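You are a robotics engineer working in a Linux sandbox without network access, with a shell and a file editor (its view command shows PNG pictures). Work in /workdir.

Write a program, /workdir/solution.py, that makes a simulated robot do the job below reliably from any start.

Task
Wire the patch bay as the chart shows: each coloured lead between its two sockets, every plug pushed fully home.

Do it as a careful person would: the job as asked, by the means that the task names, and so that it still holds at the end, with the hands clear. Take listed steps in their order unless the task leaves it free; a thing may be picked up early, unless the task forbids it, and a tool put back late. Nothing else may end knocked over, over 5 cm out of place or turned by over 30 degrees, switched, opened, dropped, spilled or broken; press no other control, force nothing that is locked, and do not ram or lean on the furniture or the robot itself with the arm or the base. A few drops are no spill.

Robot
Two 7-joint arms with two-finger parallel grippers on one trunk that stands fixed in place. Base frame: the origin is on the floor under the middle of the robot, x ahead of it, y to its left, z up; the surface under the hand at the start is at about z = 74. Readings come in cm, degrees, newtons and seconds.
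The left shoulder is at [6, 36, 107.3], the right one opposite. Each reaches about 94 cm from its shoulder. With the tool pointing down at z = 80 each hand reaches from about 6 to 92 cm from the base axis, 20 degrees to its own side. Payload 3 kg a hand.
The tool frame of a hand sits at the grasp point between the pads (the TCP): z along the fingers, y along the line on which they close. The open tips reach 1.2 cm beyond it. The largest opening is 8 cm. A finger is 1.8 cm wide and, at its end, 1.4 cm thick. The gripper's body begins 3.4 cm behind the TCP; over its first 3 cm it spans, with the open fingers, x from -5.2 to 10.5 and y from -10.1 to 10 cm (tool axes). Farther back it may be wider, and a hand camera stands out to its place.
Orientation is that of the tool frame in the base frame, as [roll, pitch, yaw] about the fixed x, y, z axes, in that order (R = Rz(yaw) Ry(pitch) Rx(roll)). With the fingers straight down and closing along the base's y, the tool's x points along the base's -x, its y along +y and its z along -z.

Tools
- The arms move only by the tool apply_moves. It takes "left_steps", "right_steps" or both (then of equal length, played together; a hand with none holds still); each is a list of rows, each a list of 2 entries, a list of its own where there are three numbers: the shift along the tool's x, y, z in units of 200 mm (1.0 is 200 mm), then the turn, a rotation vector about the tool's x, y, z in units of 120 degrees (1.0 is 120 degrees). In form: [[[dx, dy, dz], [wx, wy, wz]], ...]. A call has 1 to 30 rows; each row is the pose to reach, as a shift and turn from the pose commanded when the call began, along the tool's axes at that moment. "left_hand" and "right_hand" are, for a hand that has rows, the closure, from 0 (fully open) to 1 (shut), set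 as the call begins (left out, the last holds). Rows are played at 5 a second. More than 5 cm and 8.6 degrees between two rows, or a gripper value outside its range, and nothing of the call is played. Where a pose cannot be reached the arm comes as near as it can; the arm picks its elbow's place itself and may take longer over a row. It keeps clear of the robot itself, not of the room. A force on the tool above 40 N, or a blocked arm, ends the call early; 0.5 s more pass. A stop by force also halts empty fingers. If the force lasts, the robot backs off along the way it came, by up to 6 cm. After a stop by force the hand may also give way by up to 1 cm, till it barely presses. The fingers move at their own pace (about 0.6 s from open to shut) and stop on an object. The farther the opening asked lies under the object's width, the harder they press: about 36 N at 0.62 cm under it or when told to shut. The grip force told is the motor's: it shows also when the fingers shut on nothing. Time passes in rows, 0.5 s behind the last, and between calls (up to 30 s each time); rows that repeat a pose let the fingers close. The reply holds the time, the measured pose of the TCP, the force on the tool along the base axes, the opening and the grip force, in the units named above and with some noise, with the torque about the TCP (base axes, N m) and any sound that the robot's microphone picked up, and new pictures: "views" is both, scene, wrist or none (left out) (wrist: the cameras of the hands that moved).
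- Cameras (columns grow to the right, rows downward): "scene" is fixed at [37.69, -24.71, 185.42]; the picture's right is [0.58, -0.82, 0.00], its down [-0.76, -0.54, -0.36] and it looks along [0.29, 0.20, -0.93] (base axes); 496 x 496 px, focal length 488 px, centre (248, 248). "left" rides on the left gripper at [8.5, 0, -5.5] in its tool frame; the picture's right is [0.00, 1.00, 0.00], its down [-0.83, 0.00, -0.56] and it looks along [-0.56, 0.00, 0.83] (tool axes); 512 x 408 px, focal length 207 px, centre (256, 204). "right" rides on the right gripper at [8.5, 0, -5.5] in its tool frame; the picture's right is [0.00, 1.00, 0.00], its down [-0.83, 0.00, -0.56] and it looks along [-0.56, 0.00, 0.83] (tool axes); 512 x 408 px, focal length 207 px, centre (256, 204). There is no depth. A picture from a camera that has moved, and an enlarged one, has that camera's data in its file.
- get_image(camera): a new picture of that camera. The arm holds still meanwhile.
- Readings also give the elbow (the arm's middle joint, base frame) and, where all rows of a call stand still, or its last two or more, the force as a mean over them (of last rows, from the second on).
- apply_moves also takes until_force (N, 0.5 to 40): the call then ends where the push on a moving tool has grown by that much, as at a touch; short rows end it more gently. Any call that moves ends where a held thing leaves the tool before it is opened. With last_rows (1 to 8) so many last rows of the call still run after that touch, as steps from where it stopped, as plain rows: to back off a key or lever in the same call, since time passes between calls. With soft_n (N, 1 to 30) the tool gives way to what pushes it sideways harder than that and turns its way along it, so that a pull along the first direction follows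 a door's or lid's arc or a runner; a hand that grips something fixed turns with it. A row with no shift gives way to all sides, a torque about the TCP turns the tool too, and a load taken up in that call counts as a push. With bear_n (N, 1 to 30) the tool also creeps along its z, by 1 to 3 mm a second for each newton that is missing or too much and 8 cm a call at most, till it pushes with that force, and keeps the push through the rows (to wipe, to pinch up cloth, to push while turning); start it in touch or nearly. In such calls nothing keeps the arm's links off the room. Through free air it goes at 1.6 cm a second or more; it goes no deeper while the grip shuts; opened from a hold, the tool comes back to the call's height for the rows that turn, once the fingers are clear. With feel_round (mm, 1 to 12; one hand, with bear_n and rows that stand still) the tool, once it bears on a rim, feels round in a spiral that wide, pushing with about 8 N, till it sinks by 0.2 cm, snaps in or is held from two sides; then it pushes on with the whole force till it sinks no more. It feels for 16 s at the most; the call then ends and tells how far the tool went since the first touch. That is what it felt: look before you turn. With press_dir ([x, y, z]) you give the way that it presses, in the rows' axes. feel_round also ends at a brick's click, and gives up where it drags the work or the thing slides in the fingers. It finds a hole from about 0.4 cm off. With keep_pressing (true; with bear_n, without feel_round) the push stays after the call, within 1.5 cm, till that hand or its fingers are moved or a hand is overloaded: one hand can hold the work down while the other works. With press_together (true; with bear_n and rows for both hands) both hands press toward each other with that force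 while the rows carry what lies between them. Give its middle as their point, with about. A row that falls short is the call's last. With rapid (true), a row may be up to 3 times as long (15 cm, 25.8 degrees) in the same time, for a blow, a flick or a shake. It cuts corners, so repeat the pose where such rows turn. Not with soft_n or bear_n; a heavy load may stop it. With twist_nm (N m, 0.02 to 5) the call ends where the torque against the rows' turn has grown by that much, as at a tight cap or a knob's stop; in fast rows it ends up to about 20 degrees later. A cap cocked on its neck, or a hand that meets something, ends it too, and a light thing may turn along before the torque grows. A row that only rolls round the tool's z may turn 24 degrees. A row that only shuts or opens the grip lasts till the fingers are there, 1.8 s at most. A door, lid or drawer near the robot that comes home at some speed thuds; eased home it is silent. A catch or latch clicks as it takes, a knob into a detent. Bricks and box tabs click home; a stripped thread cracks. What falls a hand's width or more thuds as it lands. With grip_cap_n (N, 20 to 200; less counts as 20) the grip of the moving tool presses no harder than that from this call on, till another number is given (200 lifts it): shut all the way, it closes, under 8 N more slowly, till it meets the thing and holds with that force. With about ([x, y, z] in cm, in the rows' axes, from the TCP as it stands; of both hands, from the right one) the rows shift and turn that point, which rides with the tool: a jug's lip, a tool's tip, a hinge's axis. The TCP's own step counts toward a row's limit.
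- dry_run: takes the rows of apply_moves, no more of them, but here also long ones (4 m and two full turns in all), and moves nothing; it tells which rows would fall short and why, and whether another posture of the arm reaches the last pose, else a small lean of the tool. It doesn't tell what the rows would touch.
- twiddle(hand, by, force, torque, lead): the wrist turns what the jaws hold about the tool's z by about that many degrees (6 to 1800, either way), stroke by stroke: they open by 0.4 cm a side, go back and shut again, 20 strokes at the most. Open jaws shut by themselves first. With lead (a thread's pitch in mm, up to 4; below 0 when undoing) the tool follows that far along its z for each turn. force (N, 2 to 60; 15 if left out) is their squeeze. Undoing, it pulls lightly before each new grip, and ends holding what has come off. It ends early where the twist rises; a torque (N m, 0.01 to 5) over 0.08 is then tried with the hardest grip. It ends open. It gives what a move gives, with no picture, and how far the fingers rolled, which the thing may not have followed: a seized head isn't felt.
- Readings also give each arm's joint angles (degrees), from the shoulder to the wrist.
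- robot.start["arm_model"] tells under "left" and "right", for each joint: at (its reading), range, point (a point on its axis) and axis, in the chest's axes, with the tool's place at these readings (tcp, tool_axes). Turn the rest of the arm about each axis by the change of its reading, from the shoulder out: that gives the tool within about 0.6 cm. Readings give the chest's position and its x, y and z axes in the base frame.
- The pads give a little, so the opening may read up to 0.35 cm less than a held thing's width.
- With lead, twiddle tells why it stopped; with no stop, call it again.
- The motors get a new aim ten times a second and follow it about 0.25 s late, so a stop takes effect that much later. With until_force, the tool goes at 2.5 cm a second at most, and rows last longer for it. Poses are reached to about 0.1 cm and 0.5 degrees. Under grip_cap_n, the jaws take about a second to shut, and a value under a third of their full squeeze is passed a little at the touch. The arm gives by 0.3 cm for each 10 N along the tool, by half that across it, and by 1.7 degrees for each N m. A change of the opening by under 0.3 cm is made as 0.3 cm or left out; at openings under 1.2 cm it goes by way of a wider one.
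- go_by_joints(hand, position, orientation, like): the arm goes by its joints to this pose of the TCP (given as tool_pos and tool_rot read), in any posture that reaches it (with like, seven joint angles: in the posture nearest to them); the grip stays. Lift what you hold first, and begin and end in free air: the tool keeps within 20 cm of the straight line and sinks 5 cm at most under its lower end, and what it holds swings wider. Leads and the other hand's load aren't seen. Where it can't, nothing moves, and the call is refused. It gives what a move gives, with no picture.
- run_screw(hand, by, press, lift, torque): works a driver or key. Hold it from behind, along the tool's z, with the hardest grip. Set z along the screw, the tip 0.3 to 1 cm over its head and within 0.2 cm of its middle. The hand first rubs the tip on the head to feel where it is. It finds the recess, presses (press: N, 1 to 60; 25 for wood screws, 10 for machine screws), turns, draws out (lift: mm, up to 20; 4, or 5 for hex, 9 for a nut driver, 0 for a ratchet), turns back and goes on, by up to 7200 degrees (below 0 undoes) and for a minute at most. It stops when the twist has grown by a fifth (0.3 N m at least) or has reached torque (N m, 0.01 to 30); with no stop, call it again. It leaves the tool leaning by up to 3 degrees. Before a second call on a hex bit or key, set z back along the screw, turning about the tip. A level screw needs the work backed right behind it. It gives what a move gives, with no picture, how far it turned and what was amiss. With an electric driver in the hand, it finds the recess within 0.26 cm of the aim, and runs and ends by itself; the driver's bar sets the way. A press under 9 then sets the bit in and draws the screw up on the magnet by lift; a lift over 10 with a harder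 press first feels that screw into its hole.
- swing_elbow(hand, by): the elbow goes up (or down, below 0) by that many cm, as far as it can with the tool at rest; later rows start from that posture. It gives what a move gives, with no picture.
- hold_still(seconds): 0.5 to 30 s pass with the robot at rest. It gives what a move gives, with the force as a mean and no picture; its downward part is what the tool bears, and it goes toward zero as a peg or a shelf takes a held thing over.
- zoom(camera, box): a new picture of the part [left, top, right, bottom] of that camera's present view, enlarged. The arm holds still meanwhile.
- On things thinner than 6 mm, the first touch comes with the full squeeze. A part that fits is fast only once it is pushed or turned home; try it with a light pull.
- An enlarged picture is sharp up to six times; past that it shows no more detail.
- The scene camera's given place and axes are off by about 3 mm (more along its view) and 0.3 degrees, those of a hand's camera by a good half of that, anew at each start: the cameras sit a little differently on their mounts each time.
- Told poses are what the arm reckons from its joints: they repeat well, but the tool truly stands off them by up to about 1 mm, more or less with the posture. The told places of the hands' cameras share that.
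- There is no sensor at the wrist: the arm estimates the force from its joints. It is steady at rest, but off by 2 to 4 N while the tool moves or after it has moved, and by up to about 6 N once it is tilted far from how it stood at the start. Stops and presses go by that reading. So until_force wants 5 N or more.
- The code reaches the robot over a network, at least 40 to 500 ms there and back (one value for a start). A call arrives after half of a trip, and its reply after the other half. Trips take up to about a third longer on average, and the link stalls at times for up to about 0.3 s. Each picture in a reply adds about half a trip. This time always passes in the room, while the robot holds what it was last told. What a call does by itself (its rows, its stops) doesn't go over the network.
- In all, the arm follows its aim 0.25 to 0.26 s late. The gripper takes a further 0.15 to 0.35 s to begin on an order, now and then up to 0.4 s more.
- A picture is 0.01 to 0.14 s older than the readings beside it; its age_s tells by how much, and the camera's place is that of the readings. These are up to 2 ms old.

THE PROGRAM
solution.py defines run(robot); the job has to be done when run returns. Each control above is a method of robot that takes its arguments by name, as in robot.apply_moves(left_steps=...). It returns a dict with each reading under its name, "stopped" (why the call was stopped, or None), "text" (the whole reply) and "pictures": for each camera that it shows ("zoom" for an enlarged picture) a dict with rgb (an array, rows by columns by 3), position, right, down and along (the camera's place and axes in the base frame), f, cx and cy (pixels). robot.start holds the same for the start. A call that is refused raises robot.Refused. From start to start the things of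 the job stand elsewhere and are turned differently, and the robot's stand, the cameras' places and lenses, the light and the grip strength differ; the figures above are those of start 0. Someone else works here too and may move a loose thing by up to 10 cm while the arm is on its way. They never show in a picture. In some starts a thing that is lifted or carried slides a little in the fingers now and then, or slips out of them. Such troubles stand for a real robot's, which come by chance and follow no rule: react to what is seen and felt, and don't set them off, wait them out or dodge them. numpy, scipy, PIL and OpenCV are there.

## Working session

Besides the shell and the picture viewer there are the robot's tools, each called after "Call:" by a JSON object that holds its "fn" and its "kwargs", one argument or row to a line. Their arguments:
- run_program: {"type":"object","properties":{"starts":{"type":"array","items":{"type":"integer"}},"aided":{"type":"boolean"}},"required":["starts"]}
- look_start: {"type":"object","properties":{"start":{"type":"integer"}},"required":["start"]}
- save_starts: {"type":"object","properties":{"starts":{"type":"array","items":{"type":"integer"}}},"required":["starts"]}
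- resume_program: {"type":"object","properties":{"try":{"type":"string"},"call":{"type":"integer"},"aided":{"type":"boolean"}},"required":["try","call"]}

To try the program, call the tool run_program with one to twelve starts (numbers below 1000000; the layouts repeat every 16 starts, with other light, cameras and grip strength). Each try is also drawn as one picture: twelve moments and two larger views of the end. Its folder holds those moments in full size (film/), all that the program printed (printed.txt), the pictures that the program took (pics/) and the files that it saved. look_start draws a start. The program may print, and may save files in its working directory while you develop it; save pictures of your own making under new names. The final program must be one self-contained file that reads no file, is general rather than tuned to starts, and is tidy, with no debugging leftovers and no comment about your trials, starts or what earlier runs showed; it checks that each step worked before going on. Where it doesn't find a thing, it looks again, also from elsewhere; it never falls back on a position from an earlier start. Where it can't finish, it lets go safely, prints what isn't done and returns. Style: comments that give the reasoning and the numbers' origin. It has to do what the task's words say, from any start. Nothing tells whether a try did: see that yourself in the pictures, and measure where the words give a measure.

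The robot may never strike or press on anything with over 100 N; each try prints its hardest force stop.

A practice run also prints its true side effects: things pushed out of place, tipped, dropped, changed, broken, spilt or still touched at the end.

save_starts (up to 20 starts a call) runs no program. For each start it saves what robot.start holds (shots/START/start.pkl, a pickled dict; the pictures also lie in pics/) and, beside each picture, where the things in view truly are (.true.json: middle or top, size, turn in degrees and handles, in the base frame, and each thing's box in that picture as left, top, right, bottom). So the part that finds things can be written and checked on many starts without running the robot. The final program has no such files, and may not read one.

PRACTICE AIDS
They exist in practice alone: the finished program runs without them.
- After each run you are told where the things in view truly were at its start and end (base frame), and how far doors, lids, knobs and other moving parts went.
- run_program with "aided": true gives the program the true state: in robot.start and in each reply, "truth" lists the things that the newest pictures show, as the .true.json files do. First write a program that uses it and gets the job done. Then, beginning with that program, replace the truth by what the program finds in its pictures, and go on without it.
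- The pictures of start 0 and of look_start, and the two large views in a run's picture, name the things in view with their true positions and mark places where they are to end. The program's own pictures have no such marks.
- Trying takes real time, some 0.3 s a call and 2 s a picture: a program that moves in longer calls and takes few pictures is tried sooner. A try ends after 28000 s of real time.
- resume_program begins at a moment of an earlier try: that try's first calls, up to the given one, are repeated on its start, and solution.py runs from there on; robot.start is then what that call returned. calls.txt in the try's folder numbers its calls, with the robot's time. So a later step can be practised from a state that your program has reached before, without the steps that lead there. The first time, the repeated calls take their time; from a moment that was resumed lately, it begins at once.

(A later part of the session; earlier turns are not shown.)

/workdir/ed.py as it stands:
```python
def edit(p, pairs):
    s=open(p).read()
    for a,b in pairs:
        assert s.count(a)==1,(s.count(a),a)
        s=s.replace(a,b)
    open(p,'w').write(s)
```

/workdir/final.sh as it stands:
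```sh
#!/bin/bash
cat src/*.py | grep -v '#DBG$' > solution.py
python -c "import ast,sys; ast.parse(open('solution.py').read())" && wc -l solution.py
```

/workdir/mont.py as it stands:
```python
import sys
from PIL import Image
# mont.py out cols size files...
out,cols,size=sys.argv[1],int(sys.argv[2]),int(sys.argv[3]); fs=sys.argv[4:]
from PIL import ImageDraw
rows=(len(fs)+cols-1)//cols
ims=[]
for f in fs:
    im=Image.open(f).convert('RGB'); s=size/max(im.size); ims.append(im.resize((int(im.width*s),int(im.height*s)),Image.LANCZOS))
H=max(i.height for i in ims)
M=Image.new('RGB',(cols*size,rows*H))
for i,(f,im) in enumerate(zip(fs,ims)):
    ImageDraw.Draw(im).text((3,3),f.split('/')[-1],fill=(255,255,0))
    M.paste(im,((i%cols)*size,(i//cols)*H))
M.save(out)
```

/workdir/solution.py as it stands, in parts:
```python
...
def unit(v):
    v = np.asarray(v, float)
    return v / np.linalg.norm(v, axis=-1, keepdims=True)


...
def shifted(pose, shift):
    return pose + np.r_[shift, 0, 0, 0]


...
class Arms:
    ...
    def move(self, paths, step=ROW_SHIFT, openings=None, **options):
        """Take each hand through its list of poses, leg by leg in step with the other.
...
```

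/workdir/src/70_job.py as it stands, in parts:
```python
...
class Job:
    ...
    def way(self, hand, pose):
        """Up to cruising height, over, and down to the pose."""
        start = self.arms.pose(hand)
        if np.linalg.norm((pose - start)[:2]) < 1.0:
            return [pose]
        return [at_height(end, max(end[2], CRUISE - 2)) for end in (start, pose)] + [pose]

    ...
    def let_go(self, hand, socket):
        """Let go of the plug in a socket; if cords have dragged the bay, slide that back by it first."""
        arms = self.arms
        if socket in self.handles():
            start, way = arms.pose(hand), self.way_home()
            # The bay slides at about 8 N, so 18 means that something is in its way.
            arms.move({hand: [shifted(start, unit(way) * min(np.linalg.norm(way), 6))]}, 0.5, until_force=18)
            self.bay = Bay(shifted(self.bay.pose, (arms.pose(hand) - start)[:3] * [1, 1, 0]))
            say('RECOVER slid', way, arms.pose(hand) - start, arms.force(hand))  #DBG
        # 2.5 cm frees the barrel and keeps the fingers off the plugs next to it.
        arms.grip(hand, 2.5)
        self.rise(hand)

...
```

```bash
cd /workdir && cut -c1-260 runs/049_start54/log.txt | tail -30
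```

```text
[1 366s] 25 False [-2.   -1.76 -0.13  0.4  -0.2  -0.4 ] [10.3  9.5  0.2] 1.33
[2 368s] 25 back False [ 1.6   0.95  0.02 -0.8   0.5   1.  ] [ -8.5 -12.3   2.7] 1.33
[3 369s] up False [ 0.   -0.01  0.01  0.    0.1  -0.  ] [ -8.6 -11.3   1.5] 1.33
[4 372s] 18 lifted False [-1.63 -0.92  0.06  0.7  -0.5  -1.1 ] [ 8.1 10.9  0.8] 1.33
[5 374s] 18 lifted back True [ 1.48  0.76 -0.02 -0.8   0.4   1.1 ] [ 0.8 -0.1  2.2] 1.33
[6 377s] soft False [-1.88 -1.57  0.03  0.    0.   -1.1 ] [4.3 6.5 2.9] 1.33
[7 379s] soft back False [ 1.7   0.98 -0.05 -0.5  -0.4   1.  ] [-3.2 -3.3  3.9] 1.33
[8 381s] soft+until False [ 2.09 -1.49  0.    0.2   0.6  -0.1 ] [-2.1  1.3  0.4] 1.33
[14 394s] bay [70.03  0.3  79.03 -8.25  0.14  0.35] 22
```

```bash
cd /workdir && cat > e38_ed.py <<'EOF'
from ed import edit
edit('src/70_job.py', [
("""            # The bay slides at about 8 N, so 18 means that something is in its way.
            arms.move({hand: [shifted(start, unit(way) * min(np.linalg.norm(way), 6))]}, 0.5, until_force=18)
""",
"""            # The bay slides at 8 to 14 N, so 25 means that something is in its way.
            arms.move({hand: [shifted(start, unit(way) * min(np.linalg.norm(way), 6))]}, 0.5, until_force=25)
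"""),
])
EOF
PYTHONPATH=. python e38_ed.py && ./final.sh && python lint.py; awk 'length>110' solution.py; wc solution.py; cp -r src src_v8; cp solution.py final_b.py; sed -n 1,330p solution.py
```

```text
1766 solution.py
unused ['__init__', '__init__', '__init__', '__init__', '__init__', '__init__']
attrs unused set()
parking {'self'}
watch_pose {'self'}
        """Pictures that may show the chart, the cheapest first; the arms can hide it from the scene camera."""
 1766 11177 89308 solution.py
"""Wire a patch bay as its chart shows, with two arms.

A plug lies flat but has to go in upright, and the hand is too bulky to work
sideways over the panel.  So one hand (the giver) lifts each plug by its pin and
passes it to the other (the taker), which holds the barrel end-on and pushes it
home.  Units are cm, degrees and newtons, in the base frame unless said otherwise.
"""
import collections
import contextlib
import copy
import itertools

import cv2
import numpy as np
from scipy.optimize import least_squares
from scipy.spatial.transform import Rotation

UP = np.array([0.0, 0.0, 1.0])
TABLE = 74.0                    # height of the work top, as given

# The plug, measured in close pictures.  Places along it count from the middle
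# of the coloured barrel, positive toward the pin.
BARREL_HALF, BARREL_R = 1.55, 0.7
PIN_TIP, PIN_R = 4.55, 0.32
BOOT_END, BOOT_R = -2.75, 0.4
SEATED_TOP = 3.24               # the barrel's rear end above the panel, when the plug is fully home

# The bay, measured likewise.  Its frame lies on the panel, midway between the
# sockets, with x toward the back row and y toward socket 1.
COLUMNS, PITCH, ROW_X = 7, 4.08, 4.0
BAY_HALF = np.array([8.1, 16.0])
BAY_HEIGHT, CHEEK = 4.9, 0.2    # the panel above the table, the cheeks above the panel
FRONT, BACK = -1, 1


def unit(v):
    v = np.asarray(v, float)
    return v / np.linalg.norm(v, axis=-1, keepdims=True)


def turn(axis, degrees):
    return Rotation.from_euler(axis, degrees, degrees=True).as_matrix()


def heading(degrees):
    """Level unit vectors at these bearings."""
    a = np.radians(degrees)
    return np.stack([np.cos(a), np.sin(a), np.zeros_like(a)], -1)


def bearing(v):
    return np.degrees(np.arctan2(v[1], v[0]))


def wrap(degrees):
    return (degrees + 180.0) % 360.0 - 180.0


def ramp(x, low, high):
    return np.clip((x - low) / (high - low), 0.0, 1.0)


def grid(*axes):
    """All combinations of the given values, one to a row."""
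    return np.stack(np.meshgrid(*axes, indexing="ij"), -1).reshape(-1, len(axes))


def distance(points, others):
    """Least level distance between two sets of points."""
    return np.linalg.norm((points[:, None] - others)[..., :2], axis=2).min()


class Trouble(Exception):
    """A step did not work; the hands are made safe and it is tried afresh."""


# ---------------------------------------------------------------- pictures

# Colours are told by the tint (log R/G, log B/G), which shadows hardly change.
# For each lead: the tint's direction and its tolerance (degrees), and the strengths
# between which it begins and ends to count.  Wood is a weak orange.
HUES = {"red": (-10, 20, 0.3, 0.85), "orange": (-57, 15, 0.3, 0.9), "yellow": (-84, 13, 0.3, 0.85),
        "green": (-138, 35, 0.15, 0.55), "blue": (138, 35, 0.15, 0.45), "purple": (57, 35, 0.15, 0.5)}


class View:
    """One picture with its camera."""

    def __init__(self, picture):
        self.eye = np.array(picture["position"], float)
        self.axes = np.array([picture[k] for k in ("right", "down", "along")], float)
        self.f = float(picture["f"])
        self.centre = np.array([picture["cx"], picture["cy"]]) - 0.5
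        self.grey = picture["rgb"].astype(np.float32).mean(2)
        # The 8 keeps the grain of dark parts from counting as colour.
        log = np.log(cv2.GaussianBlur(picture["rgb"].astype(np.float32), (0, 0), 0.8) + 8)
        self.light = log.mean(2)
        self.tint = (log[..., [0, 2]] - log[..., [1]]).astype(np.float32)
        self.strength = np.linalg.norm(self.tint, axis=2)
        self.hue = np.degrees(np.arctan2(self.tint[..., 1], self.tint[..., 0]))

    def corrected(self, error):
        """The same picture from a camera that sits off by a shift and a turn in its own axes."""
        view = copy.copy(self)
        view.eye = self.eye + error[:3] @ self.axes
        view.axes = Rotation.from_rotvec(np.radians(error[3:])).as_matrix() @ self.axes
        return view

    def pixel(self, points):
        d = (points - self.eye) @ self.axes.T
        return self.centre + self.f * d[..., :2] / np.maximum(d[..., 2:], 0.1)

    def ray(self, pixels):
        flat = (np.asarray(pixels, float) - self.centre) / self.f
        return flat @ self.axes[:2] + self.axes[2]

    def at_height(self, pixels, z):
        ray = self.ray(pixels)
        return self.eye + ray * (z - self.eye[2]) / ray[..., 2:]

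    def scale(self, point):
        """Pixels to the cm at that point."""
        return self.f / max((point - self.eye) @ self.axes[2], 1.0)

    def shows(self, points, margin=0):
        uv = self.pixel(points)
        size = np.array(self.grey.shape[::-1])
        return ((uv >= margin) & (uv <= size - 1 - margin)).all(-1)

    def sample(self, image, points):
        """Values of an image of this view at a table (rows x columns) of points."""
        uv = self.pixel(points).astype(np.float32)
        return cv2.remap(image, uv, None, cv2.INTER_LINEAR, borderMode=cv2.BORDER_REPLICATE)

    def paint(self, colour):
        """How strongly each pixel has the colour, from 0 to 1."""
        hue, tolerance, weak, full = HUES[colour]
        match = 1 - ramp(np.abs(wrap(self.hue - hue)), 0.75 * tolerance, 1.4 * tolerance)
        return (match * ramp(self.strength, weak, full)).astype(np.float32)


# ----------------------------------------------------------------- the bay

MAP_PX = 10                     # pixels to the cm in flattened pictures of the panel
PATCH = 13                      # half the side of a landmark's patch: a ring and its margin


class Bay:
    """Pose of the bay: x, y, z of its origin, then yaw and the two small tilts."""

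    def __init__(self, pose):
        self.pose = np.array(pose, float)
        self.origin, self.yaw = self.pose[:3], self.pose[3]
        self.axes = turn("zyx", self.pose[3:])

    def world(self, xy):
        return self.origin + np.asarray(xy, float) @ self.axes[:, :2].T

    def local(self, points):
        return (points - self.origin) @ self.axes

    def socket(self, socket):
        return self.world(socket_place(socket))

    def gap(self, points):
        """Level distance of points from the bay's outline, negative inside."""
        over = np.abs(self.local(points)[..., :2]) - BAY_HALF
        return np.linalg.norm(np.maximum(over, 0), axis=-1) + np.minimum(over.max(-1), 0)

    def outward(self, point):
        """Normal of the side that is nearest to a point."""
        place = self.local(point)[:2]
        side = (np.abs(place) - BAY_HALF).argmax()
        return np.sign(place[side]) * self.axes[:, side]

    def flatten(self, view, half):
        """The view as seen square to the panel, half[0] x half[1] cm to each side."""
        x, y = (np.arange(-n, n + 1) / MAP_PX for n in np.round(np.array(half) * MAP_PX))
        points = self.world(grid(x, y)).reshape(len(x), len(y), 3)
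        return view.sample(view.grey, points), view.shows(points)


def socket_place(socket):
    row, column = socket
    return np.array([row * ROW_X, ((COLUMNS + 1) / 2 - column) * PITCH])


def ring_marks():
    """Landmarks (place, patch) for the sockets: bright rings from 0.35 to 0.93 cm."""
    r = np.hypot(*np.mgrid[-PATCH:PATCH + 1, -PATCH:PATCH + 1]) / MAP_PX
    ring = (ramp(r, 0.25, 0.45) - ramp(r, 0.83, 1.03)).astype(np.float32)
    return [(socket_place((row, column)), ring)
            for row in (FRONT, BACK) for column in range(1, COLUMNS + 1)]


def print_marks(view, bay):
    """Landmarks cut from the panel's lettering; they stay in sight when plugs hide the rings."""
    half = np.array([8.5, 15.0])
    flat, _ = bay.flatten(view, half)
    marks = []
    for place in grid([-6.4, -1.6, 1.6, 6.3], (np.arange(COLUMNS) - (COLUMNS - 1) / 2) * PITCH):
        i, j = np.round((place + half) * MAP_PX).astype(int)
        patch = flat[i - PATCH + 3:i + PATCH - 2, j - PATCH:j + PATCH + 1]
        # Bare panel and the dividing line don't fix a place along the row.
        if np.abs(np.diff(patch, axis=1)).mean() > 0.05 * patch.mean():
            marks.append((np.array([i, j]) / MAP_PX - half, patch))
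    return marks


def mark_matches(view, bay, marks, reach):
    """For each landmark, its match at all shifts up to reach (cm) from where bay puts it."""
    half = BAY_HALF + reach + 1.0
    flat, seen = bay.flatten(view, half)
    n = int(round(reach * MAP_PX))
    flat = np.where(seen, flat, flat[seen].mean() if seen.any() else 0).astype(np.float32)
    maps = []
    for place, patch in marks:
        i, j = np.round((place + half) * MAP_PX).astype(int)
        h, w = np.array(patch.shape) // 2 + n
        part = flat[i - h:i + h + 1, j - w:j + w + 1]
        # A faint fixed grain keeps featureless parts from matching by rounding errors.
        grain = np.indices(part.shape).sum(0) % 2
        maps.append(cv2.matchTemplate(part + 4 * grain.astype(np.float32), patch,
                                      cv2.TM_CCOEFF_NORMED))
    return np.array(maps)


def sight_marks(view, bay, marks, reach):
    """Places on the panel and pixels of the landmarks that show near where bay puts them."""
    places, pixels = [], []
    for (place, _), match in zip(marks, mark_matches(view, bay, marks, reach)):
        peak = np.array(np.unravel_index(match.argmax(), match.shape))
        if match.max() > 0.68 and 0 < peak.min() and peak.max() < len(match) - 1:
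            weight = np.maximum(match - match.max() + 0.15, 0)
            shift = (np.indices(match.shape) * weight).sum((1, 2)) / weight.sum() - len(match) // 2
            places.append(place)
            pixels.append(view.pixel(bay.world(place + shift / MAP_PX)))
    return np.array(places), np.array(pixels)


def mark_errors(view, bay, places, pixels):
    """Misfit of sighted landmarks, in units of the 0.03 cm to which they can be found."""
    return (view.pixel(bay.world(places)) - pixels) / view.scale(bay.origin) / 0.03


def unrest(pose):
    """How unlikely a bay's height and tilt are: a cord under it lifts it by 0.4 cm, or 1.5 degrees."""
    return np.r_[(pose[2] - TABLE - BAY_HEIGHT - 0.1) / 0.2, pose[4:] / 0.8]


def refine_bay(view, bay, marks):
    """Fit the pose to the landmarks found near their places; also gives how many agree."""
    for reach in (0.9, 0.4):
        sighted = sight_marks(view, bay, marks, reach)
        if len(sighted[0]) < 4:
            return bay, 0
        fit = least_squares(lambda pose: np.r_[mark_errors(view, Bay(pose), *sighted).ravel(), unrest(pose)],
                            bay.pose, loss="soft_l1")
        bay = Bay(fit.x)
    return bay, int((np.linalg.norm(mark_errors(view, bay, *sighted), axis=1) < 4).sum())


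def search_bay(view, near, marks):
    """Look for the bay within 16 cm and 30 degrees of a guess: the landmarks vote."""
    votes = []
    for change in np.arange(-30, 31, 3):
        guess = Bay([*near.origin[:2], TABLE + BAY_HEIGHT, near.yaw + change, 0, 0])
        match = ramp(mark_matches(view, guess, marks, 16.0), 0.4, 0.8)
        total = sum(cv2.dilate(m, np.ones((5, 5))) for m in match)
        i, j = np.unravel_index(total.argmax(), total.shape)
        shift = (np.array([i, j]) - len(total) // 2) / MAP_PX
        votes.append((total.max(), Bay([*guess.world(shift), guess.yaw, 0, 0])))
    votes.sort(key=lambda vote: -vote[0])
    return max((refine_bay(view, bay, marks) for _, bay in votes[:3]), key=lambda fit: fit[1])


def calibrate(views, bay):
    """Mounting errors of the hand cameras and the bay's pose, from views [(hand, view)] of the rings.

    The cameras sit up to 0.5 cm off their told places, while a socket forgives 0.15.
    Seen from differently turned hands, the rings agree only for the true mounting.
    Also gives the median misfit of the worst view, which is large if the bay moved meanwhile.
    """
    sights = []
    for hand, view in views:
        sighted = sight_marks(view, bay, ring_marks(), 1.3)
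        if len(sighted[0]) >= 4:
            sights.append((hand, view, sighted))
    hands = sorted({hand for hand, _ in views})
    if any(sum(hand == sight[0] for sight in sights) < 2 for hand in hands):
        return {}, bay, np.inf
    spread = np.array([0.12, 0.12, 0.3, 0.15, 0.15, 0.15])      # as given for the cameras

    def parts(x):
        errors = dict(zip(hands, x[6:].reshape(-1, 6)))
        return errors, [mark_errors(view.corrected(errors[hand]), Bay(x[:6]), *sighted)
                        for hand, view, sighted in sights]

    def misfit(x):
        # The marks of one view share the arm's own error, so together they count as about two.
        marks = [error.ravel() * np.sqrt(2 / len(error)) for error in parts(x)[1]]
        return np.concatenate(marks + [unrest(x[:6]), x[6:] / np.tile(spread, len(hands))])

    x = least_squares(misfit, np.r_[bay.pose, np.zeros(6 * len(hands))], loss="soft_l1").x
    errors, marks = parts(x)
    return errors, Bay(x[:6]), 0.03 * max(np.median(np.linalg.norm(m, axis=1)) for m in marks)


# --------------------------------------------------------------- the chart

DISC_R = 1.15                   # radius of the chart's discs


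def chart_place(bay, aside=0.0):
    """About where the middle of the chart's diagram stands: behind and above the bay."""
    return bay.world([23.0, aside]) + 8.0 * UP


def chart_discs(view, radius):
    """Centres (pixels) of round blots of about that radius on white paper."""
    size = 2 * int(2.2 * radius) + 1
    paper = cv2.morphologyEx(view.light, cv2.MORPH_CLOSE, np.ones((size, size)))
    ink = (view.light < paper - 0.25) | (view.strength > 0.35)
    depth = cv2.distanceTransform(ink.astype(np.uint8), cv2.DIST_L2, 5)
    depth = cv2.GaussianBlur(depth, (0, 0), 0.15 * radius)
    peaks = depth == cv2.dilate(depth, np.ones((int(1.5 * radius) | 1,) * 2))
    around = heading(np.arange(0, 360, 15))[:, :2]
    discs = []
    for row, column in np.argwhere(peaks & (depth > 0.35 * radius) & (depth < 1.4 * radius)):
        here = np.array([column, row], float)
```

```bash
cd /workdir && cat > e39_ed.py <<'EOF'
from ed import edit
edit('src/70_job.py', [
('"""Pictures that may show the chart, the cheapest first; the arms can hide it from the scene camera."""',
 '"""Pictures that may show the chart, cheapest first; the arms can hide it from the scene camera."""'),
])
EOF
PYTHONPATH=. python e39_ed.py && ./final.sh && python lint.py; awk 'length>110' solution.py; cp src/70_job.py src_v8/; cp solution.py final_b.py; grep -n -i "DBG\|say(\|open(\|truth" solution.py | head; md5sum solution.py
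```

```text
1766 solution.py
unused ['__init__', '__init__', '__init__', '__init__', '__init__', '__init__']
attrs unused set()
parking {'self'}
watch_pose {'self'}
7400c3a76d3a610056c6881fd088181a  solution.py
```

Call:
{"fn": "run_program", "kwargs": {
  "starts": [128,145,162,179,196]
}}

```text
start 128: the program ran to its end; ended at 1019 s after 475 calls; force stops 1, the hardest at 40 N; side effects: none; picture: runs/050_start128/film.png
truly, at the start (base frame, cm): red patch lead middle [63.5, 25.5, 74.3]; red plug middle [52.3, 28.7, 74.7], turned -66.0 degrees; red plug middle [51.9, 24.5, 74.7], turned -88.0 degrees; blue patch lead middle [79.0, -49.1, 74.3]; blue plug middle [70.3, -41.5, 74.7], turned -20.0 degrees; blue plug middle [68.1, -45.1, 74.7], turned 50.0 degrees; yellow patch lead middle [69.8, -24.8, 74.3]; yellow plug middle [58.2, -23.5, 74.7], turned 62.0 degrees; yellow plug middle [58.5, -27.7, 74.7], turned 83.0 degrees; green patch lead middle [59.6, 38.9, 74.3]; green plug middle [47.9, 38.5, 74.7], turned 80.0 degrees; green plug middle [48.9, 34.4, 74.7], turned -66.0 degrees; orange patch lead middle [79.5, -33.0, 74.3]; orange plug middle [69.1, -30.2, 74.7], turned 97.0 degrees; orange plug middle [70.1, -34.3, 74.7], turned 98.0 degrees; purple patch lead middle [57.7, 14.4, 74.4]
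truly, at the end (base frame, cm): red patch lead middle [61.4, 3.4, 81.7]; red plug middle [67.8, 8.9, 79.5], turned -57.0 degrees; red plug middle [59.6, 5.3, 79.5], turned -2.0 degrees; blue patch lead middle [58.4, 4.4, 83.9]; blue plug middle [67.6, 4.8, 79.5], turned -145.0 degrees; blue plug middle [59.8, 9.4, 79.5], turned -6.0 degrees; yellow patch lead middle [65.6, -1.6, 81.9]; yellow plug middle [58.9, -7.0, 79.5], turned -17.0 degrees; yellow plug middle [67.4, 0.7, 79.5], turned 107.0 degrees; green patch lead middle [60.3, -5.4, 84.7]; green plug middle [59.4, 1.2, 79.5], turned -14.0 degrees; green plug middle [67.2, -3.4, 79.5], turned 91.0 degrees; orange patch lead middle [62.0, -13.0, 86.6]; orange plug middle [58.5, -15.2, 79.5], turned -5.0 degrees; orange plug middle [66.9, -7.4, 79.5], turned 167.0 degrees; purple patch lead middle [61.4, -10.2, 81.4]

start 145: the program ran to its end; ended at 1034 s after 436 calls; force stops 1, the hardest at 40 N; side effects: none; picture: runs/050_start145/film.png
truly, at the start (base frame, cm): red patch lead middle [81.1, 26.4, 74.3]; red plug middle [70.5, 27.6, 74.7], turned -82.0 degrees; red plug middle [70.6, 23.4, 74.7], turned -76.0 degrees; blue patch lead middle [57.9, -35.1, 74.3]; blue plug middle [46.8, -31.4, 74.7], turned -75.0 degrees; blue plug middle [47.5, -35.5, 74.7], turned 95.0 degrees; yellow patch lead middle [56.2, -24.1, 74.3]; yellow plug middle [46.3, -17.9, 74.7], turned 45.0 degrees; yellow plug middle [44.7, -21.8, 74.7], turned 48.0 degrees; green patch lead middle [78.9, 40.9, 74.3]; green plug middle [67.9, 37.0, 74.7], turned 98.0 degrees; green plug middle [70.0, 33.4, 74.7], turned -48.0 degrees; orange patch lead middle [75.1, -28.1, 74.3]; orange plug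 middle [63.7, -30.9, 74.7], turned 89.0 degrees; orange plug middle [65.5, -34.7, 74.7], turned 63.0 degrees; purple patch lead middle [65.3, 13.2, 74.3]
truly, at the end (base frame, cm): red patch lead middle [59.6, 7.4, 82.6]; red plug middle [67.4, 9.3, 79.5], turned -130.0 degrees; red plug middle [59.9, 4.4, 79.5], turned -170.0 degrees; blue patch lead middle [64.2, 10.3, 83.0]; blue plug middle [59.4, 8.4, 79.5], turned 10.0 degrees; blue plug middle [67.8, 5.2, 79.5], turned -172.0 degrees; yellow patch lead middle [67.2, -2.5, 81.8]; yellow plug middle [61.2, -7.9, 79.5], turned 8.0 degrees; yellow plug middle [68.3, 1.1, 79.5], turned 134.0 degrees; green patch lead middle [61.7, 2.5, 83.8]; green plug middle [60.3, 0.3, 79.5], turned 12.0 degrees; green plug middle [68.7, -2.9, 79.5], turned 52.0 degrees; orange patch lead middle [67.0, -14.1, 85.5]; orange plug middle [69.1, -7.0, 79.5], turned -124.0 degrees; orange plug middle [62.0, -16.0, 79.5], turned 6.0 degrees; purple patch lead middle [62.7, -5.8, 81.9]

start 162: the program ran to its end; ended at 971 s after 405 calls; force stops 0; side effects: none; picture: runs/050_start162/film.png
truly, at the start (base frame, cm): red patch lead middle [62.2, 31.6, 74.9]; red plug middle [50.8, 29.1, 74.7], turned 114.0 degrees; red plug middle [52.6, 25.4, 74.7], turned 113.0 degrees; blue patch lead middle [78.0, -39.8, 74.3]; blue plug middle [67.3, -35.2, 74.7], turned -20.0 degrees; blue plug middle [66.4, -39.3, 74.7], turned 67.0 degrees; yellow patch lead middle [80.6, -20.2, 74.3]; yellow plug middle [72.8, -17.6, 74.7], turned -54.0 degrees; yellow plug middle [71.7, -21.6, 74.7], turned 65.0 degrees; green patch lead middle [71.2, 31.6, 74.3]; green plug middle [60.8, 37.2, 74.7], turned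 12.0 degrees; green plug middle [59.8, 33.1, 74.7], turned -105.0 degrees; orange patch lead middle [69.8, -29.6, 74.3]; orange plug middle [60.7, -22.2, 74.7], turned 38.0 degrees; orange plug middle [58.7, -25.9, 74.7], turned 50.0 degrees; purple patch lead middle [74.3, 20.7, 74.6]
truly, at the end (base frame, cm): red patch lead middle [65.1, 15.7, 81.6]; red plug middle [72.7, 14.8, 79.5], turned -62.0 degrees; red plug middle [64.5, 11.0, 79.5], turned -10.0 degrees; blue patch lead middle [64.1, 9.3, 84.4]; blue plug middle [64.7, 15.1, 79.5], turned 13.0 degrees; blue plug middle [72.5, 10.7, 79.5], turned 53.0 degrees; yellow patch lead middle [66.2, 6.3, 81.5]; yellow plug middle [72.4, 6.6, 79.5], turned 166.0 degrees; yellow plug middle [64.1, -1.3, 79.5], turned -11.0 degrees; green patch lead middle [63.8, 1.6, 84.2]; green plug middle [72.3, 2.5, 79.5], turned -65.0 degrees; green plug middle [64.4, 6.9, 79.5], turned -8.0 degrees; orange patch lead middle [63.9, -1.9, 84.0]; orange plug middle [72.1, -1.6, 79.5], turned -99.0 degrees; orange plug middle [63.9, -9.5, 79.5], turned -11.0 degrees; purple patch lead middle [71.5, -3.1, 82.2]

start 179: the program ran to its end; ended at 1048 s after 477 calls; force stops 0; side effects: none; picture: runs/050_start179/film.png
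truly, at the start (base frame, cm): red patch lead middle [57.2, 24.5, 74.7]; red plug middle [46.3, 20.2, 74.7], turned 120.0 degrees; red plug middle [48.6, 16.7, 74.7], turned 121.0 degrees; blue patch lead middle [57.5, -29.2, 74.3]; blue plug middle [46.7, -30.9, 74.7], turned 24.0 degrees; blue plug middle [48.2, -34.9, 74.7], turned 103.0 degrees; yellow patch lead middle [73.6, -24.6, 74.3]; yellow plug middle [64.0, -22.5, 74.7], turned -18.0 degrees; yellow plug middle [63.9, -26.7, 74.7], turned 62.0 degrees; green patch lead middle [78.9, 36.0, 74.3]; green plug middle [68.9, 42.0, 74.7], turned 48.0 degrees; green plug middle [67.4, 38.1, 74.7], turned -99.0 degrees; orange patch lead middle [75.1, -37.4, 74.3]; orange plug middle [64.8, -31.9, 74.7], turned 32.0 degrees; orange plug middle [63.6, -35.9, 74.7], turned 59.0 degrees; purple patch lead middle [68.8, 21.6, 74.3]
truly, at the end (base frame, cm): red patch lead middle [60.5, 10.7, 81.8]; red plug middle [58.0, 4.5, 79.5], turned -3.0 degrees; red plug middle [65.8, 9.0, 79.5], turned 89.0 degrees; blue patch lead middle [62.3, 4.8, 81.7]; blue plug middle [57.8, 8.6, 79.5], turned -5.0 degrees; blue plug middle [66.0, 5.0, 79.5], turned -30.0 degrees; yellow patch lead middle [66.9, -5.5, 83.8]; yellow plug middle [58.6, -7.7, 79.5], turned 13.0 degrees; yellow plug middle [66.2, 0.8, 79.5], turned 40.0 degrees; green patch lead middle [60.4, -6.2, 85.1]; green plug middle [66.4, -3.2, 79.5], turned -98.0 degrees; green plug middle [58.2, 0.4, 79.5], turned -2.0 degrees; orange patch lead middle [58.0, -8.4, 85.3]; orange plug middle [59.0, -15.9, 79.5], turned -8.0 degrees; orange plug middle [66.6, -7.3, 79.5], turned 67.0 degrees; purple patch lead middle [60.0, -11.8, 83.3]
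Not done: the blue plug in back socket 2 seems not to be fully home.

start 196: the program ran to its end; ended at 998 s after 464 calls; force stops 0; side effects: none; picture: runs/050_start196/film.png
truly, at the start (base frame, cm): red patch lead middle [54.7, 24.6, 74.5]; red plug middle [43.2, 23.1, 74.7], turned 109.0 degrees; red plug middle [44.8, 19.1, 74.7], turned -60.0 degrees; blue patch lead middle [76.1, -48.2, 74.3]; blue plug middle [66.2, -42.5, 74.7], turned 49.0 degrees; blue plug middle [64.5, -46.3, 74.7], turned 62.0 degrees; yellow patch lead middle [58.4, -16.8, 74.3]; yellow plug middle [48.2, -11.1, 74.7], turned -106.0 degrees; yellow plug middle [46.9, -15.0, 74.7], turned 69.0 degrees; green patch lead middle [77.7, 37.2, 74.3]; green plug middle [66.0, 37.8, 74.7], turned 75.0 degrees; green plug middle [66.6, 33.6, 74.7], turned -71.0 degrees; orange patch lead middle [63.8, -21.8, 74.4]; orange plug middle [52.5, -23.4, 74.7], turned -156.0 degrees; orange plug middle [53.1, -26.8, 74.7], turned -73.0 degrees; purple patch lead middle [66.8, 23.9, 74.3]
truly, at the end (base frame, cm): red patch lead middle [63.7, 11.3, 82.8]; red plug middle [70.4, 9.4, 79.5], turned -118.0 degrees; red plug middle [62.6, 4.8, 79.5], turned 4.0 degrees; blue patch lead middle [63.6, 6.2, 89.7]; blue plug middle [70.6, 5.3, 79.5], turned -162.0 degrees; blue plug middle [62.4, 9.0, 79.5], turned -1.0 degrees; yellow patch lead middle [63.7, 0.5, 81.3]; yellow plug middle [70.8, 1.2, 79.5], turned -128.0 degrees; yellow plug middle [63.3, -7.4, 79.5], turned -78.0 degrees; green patch lead middle [65.7, -5.5, 83.0]; green plug middle [71.1, -2.9, 79.5], turned -107.0 degrees; green plug middle [62.9, 0.8, 79.5], turned 7.0 degrees; orange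 patch lead middle [68.2, -15.4, 82.8]; orange plug middle [63.8, -15.6, 79.5], turned 69.0 degrees; orange plug middle [71.3, -7.0, 79.5], turned -171.0 degrees; purple patch lead middle [63.4, -10.8, 82.4]
```

```bash
cd /workdir && ls runs/050_start179 && cat runs/050_start*/printed.txt && ls runs/050_start179/film runs/050_start179/pics | tail -40 && tail -30 runs/050_start179/calls.txt | cut -c1-200; grep -n "stop" runs/050_start128/calls.txt | head; cat t22.py
```

```text
calls.txt
film
film.png
pics
printed.txt
solution.py
Not done: the blue plug in back socket 2 seems not to be fully home.
477_zoom.json
477_zoom.png
478_zoom.json
478_zoom.png
480_zoom.json
480_zoom.png
481_zoom.json
481_zoom.png
485_left.json
485_left.png
496_zoom.json
496_zoom.png
499_zoom.json
499_zoom.png
500_zoom.json
500_zoom.png
502_zoom.json
502_zoom.png
503_zoom.json
503_zoom.png
505_zoom.json
505_zoom.png
506_zoom.json
506_zoom.png
510_left.json
510_left.png
521_zoom.json
521_zoom.png
524_zoom.json
524_zoom.png
525_zoom.json
525_zoom.png
527_zoom.json
527_zoom.png
528_zoom.json
528_zoom.png
530_zoom.json
530_zoom.png
531_zoom.json
531_zoom.png
448 972.8 s zoom
449 977.0 s apply_moves
450 977.1 s zoom
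451 979.3 s zoom
452 985.0 s go_by_joints
453 987.8 s go_by_joints
454 990.6 s apply_moves
455 990.7 s get_image
456 994.6 s apply_moves
457 997.2 s apply_moves
458 998.4 s apply_moves
459 1003.2 s apply_moves
460 1005.4 s apply_moves
461 1006.5 s apply_moves
462 1009.7 s apply_moves
463 1014.1 s apply_moves
464 1015.3 s apply_moves
465 1015.4 s zoom
466 1020.1 s go_by_joints
467 1022.2 s apply_moves
468 1022.3 s zoom
469 1024.5 s zoom
470 1029.9 s apply_moves
471 1030.0 s zoom
472 1032.4 s zoom
473 1036.8 s apply_moves
474 1036.9 s zoom
475 1039.1 s zoom
476 1044.8 s go_by_joints
477 1047.6 s go_by_joints
import glob, re, sys, numpy as np
for f in sorted(glob.glob('runs/0[2345]*/log.txt')):
    L = open(f).read()
    if 'END' not in L or 'inject' in L: continue
    b = [np.array(m.split(), float) for m in re.findall(r'\] bay \[([^\]]*)\]', L)]
    d = b[-1] - b[0]
    print(f.split('/')[1][0:3] + '/' + f.split('start')[1][:-8], '%.1f/%.0f/%d' % (np.hypot(*d[:2]), d[3], L.count('RECOVER drawn')), end='  ')
```

View /workdir/runs/050_start179/film.png

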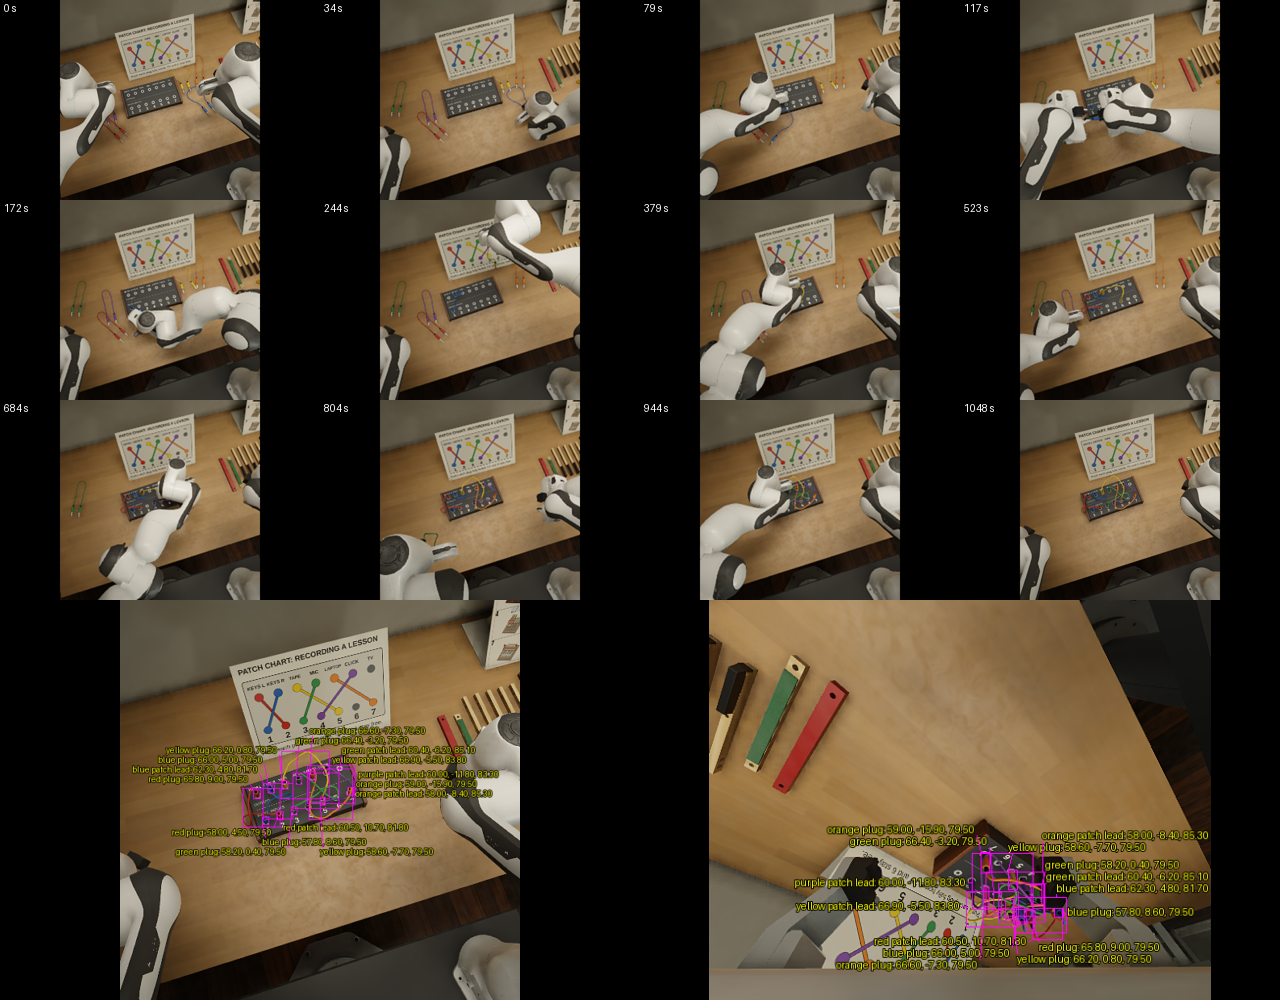

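```bash
cd /workdir && python mont.py v/a.png 3 520 runs/050_start179/pics/{521,524,525,527,528,530}_zoom.png && grep -n "def inspect" -B2 -A75 src/70_job.py
```

```text
890-                    self.attempt(lambda: self.replug(colour), colour)
891-
892:    def inspect(self):
893-        """Look along the panel from several places, and note how far each plug stands out."""
894-        def settled(found):
895-            # A cord across the barrel's edge makes it seem higher, so a high figure needs a second
896-            # view, and of several figures the lower quartile counts.
897-            return len(found) > 1 or min(found, default=np.inf) < SEATED_TOP + PROUD
898-
899-        tops, feet = {socket: [] for socket in self.seated}, set()
900-        for count, places in enumerate(((24, 8), (8, 24), (16, 16), (30, 0), (0, 30))):
901-            if count >= 2 and all(map(settled, tops.values())):
902-                break
903-            eyes = {hand: self.bay.world([-23 + 0.2 * aside, aside * SIDE[hand]]) + 16 * UP
904-                    for hand, aside in zip(HANDS, places)}
905-            self.arms.move({hand: [hand_pose(eye, bearing(self.bay.origin - eye), -35)]
906-                            for hand, eye in eyes.items()}, openings=dict.fromkeys(HANDS, 8))
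907-            for hand in HANDS:
908-                view = self.arms.look(hand, self.bay.origin + 2 * UP, 13)
909-                if self.track_bay(view):
910-                    for socket, found in tops.items():
911-                        top = barrel_top(view, self.bay, self.seated[socket], socket)
912-                        found += [] if top is None else [top]
913-                        if barrel_foot_shows(view, self.bay, self.seated[socket], socket):
914-                            feet.add(socket)
915-        say('CHECK', {s: np.round(np.array(t) - SEATED_TOP, 2).tolist() for s, t in tops.items()})  #DBG
916-        say('FEET missing', set(tops) - feet)  #DBG
917-        tops = {socket: sorted(found)[len(found) // 4] for socket, found in tops.items() if settled(found)}
918-        # The plugs are each other's gauge, which takes out what error the pictures share.
919-        level = np.clip(np.median([SEATED_TOP, *tops.values()]), SEATED_TOP - PROUD, SEATED_TOP + PROUD)
920-        # Where the top is hidden, a barrel that reaches down to the panel bears out what was felt.
921-        self.proud.update(dict.fromkeys(feet, 0.0))
922-        self.proud.update({socket: top - level for socket, top in tops.items()})
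923-
924-    def finish(self, queue):
925-        """Wire all leads and inspect them; mend what is amiss, and look again.
926-
927-        A plug that stands out is pressed up to twice, one that can't be seen once.
928-        """
929-        presses = collections.Counter()
930-        for _ in range(4):
931-            self.wire_all(queue)
932-            if self.attempt(self.inspect):
933-                continue
934-            doubtful = [socket for socket in self.seated
935-                        if (self.proud[socket] > PROUD and presses[socket] < 2 if socket in self.proud
936-                            else not presses[socket])] or self.handles()[:1]
937-            if not doubtful and not any(map(self.open_sockets, queue)):
938-                return
939-            for socket in doubtful:
940-                presses[socket] += 1
941-                self.attempt(lambda: self.press_home(self.nearer_hand(socket), socket))
942-
943-    def undone(self):
944-        """What is missing of the job, in words."""
945-        if self.chart is None:
946-            return ["the bay or the chart could not be made out, so nothing is wired"]
947-        faults = []
948-        for colour, sockets in self.chart.items():
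949-            for socket in sockets:
950-                name = f"{'front' if socket[0] == FRONT else 'back'} socket {socket[1]}"
951-                if socket not in self.seated:
952-                    faults.append(f"the {colour} lead is not plugged into {name}")
953-                elif self.proud.get(socket, 0.0) > 1.5 * PROUD:
954-                    faults.append(f"the {colour} plug in {name} seems not to be fully home")
955-        if self.home is not None and np.linalg.norm(self.way_home()) > 5:
956-            faults.append("the bay has been dragged out of its place")
957-        return faults
958-
959-    def run(self):
960-        for _ in range(4):
961-            try:
962-                self.survey()
963-                break
964-            except Trouble as trouble:
965-                say('TROUBLE', trouble)  #DBG
966-                print(f"Looking again: {trouble}.")
967-        else:
```

View /workdir/v/a.png

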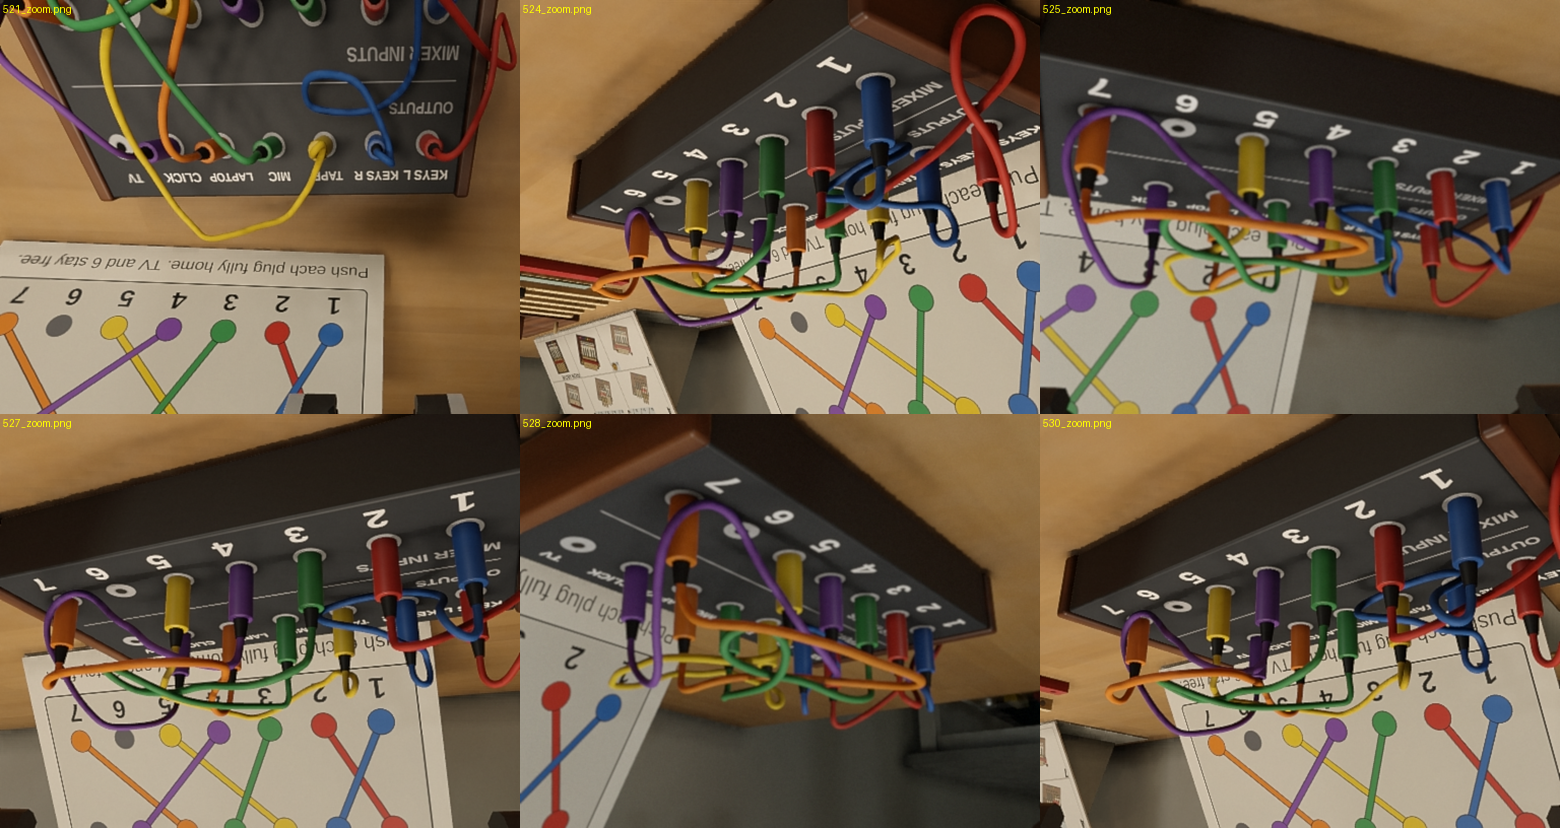

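```bash
cd /workdir && cat > last.sh <<'EOF'
#!/bin/bash
# montage of the last N zooms of each run
n=$1; shift
f=""
for r in "$@"; do f="$f $(ls runs/$r/pics/*_zoom.png | sort | tail -$n)"; done
python mont.py v/a.png 4 400 $f
EOF
chmod +x last.sh; ./last.sh 4 050_start128 050_start145 050_start162 050_start196
```

```text
(no output)
```

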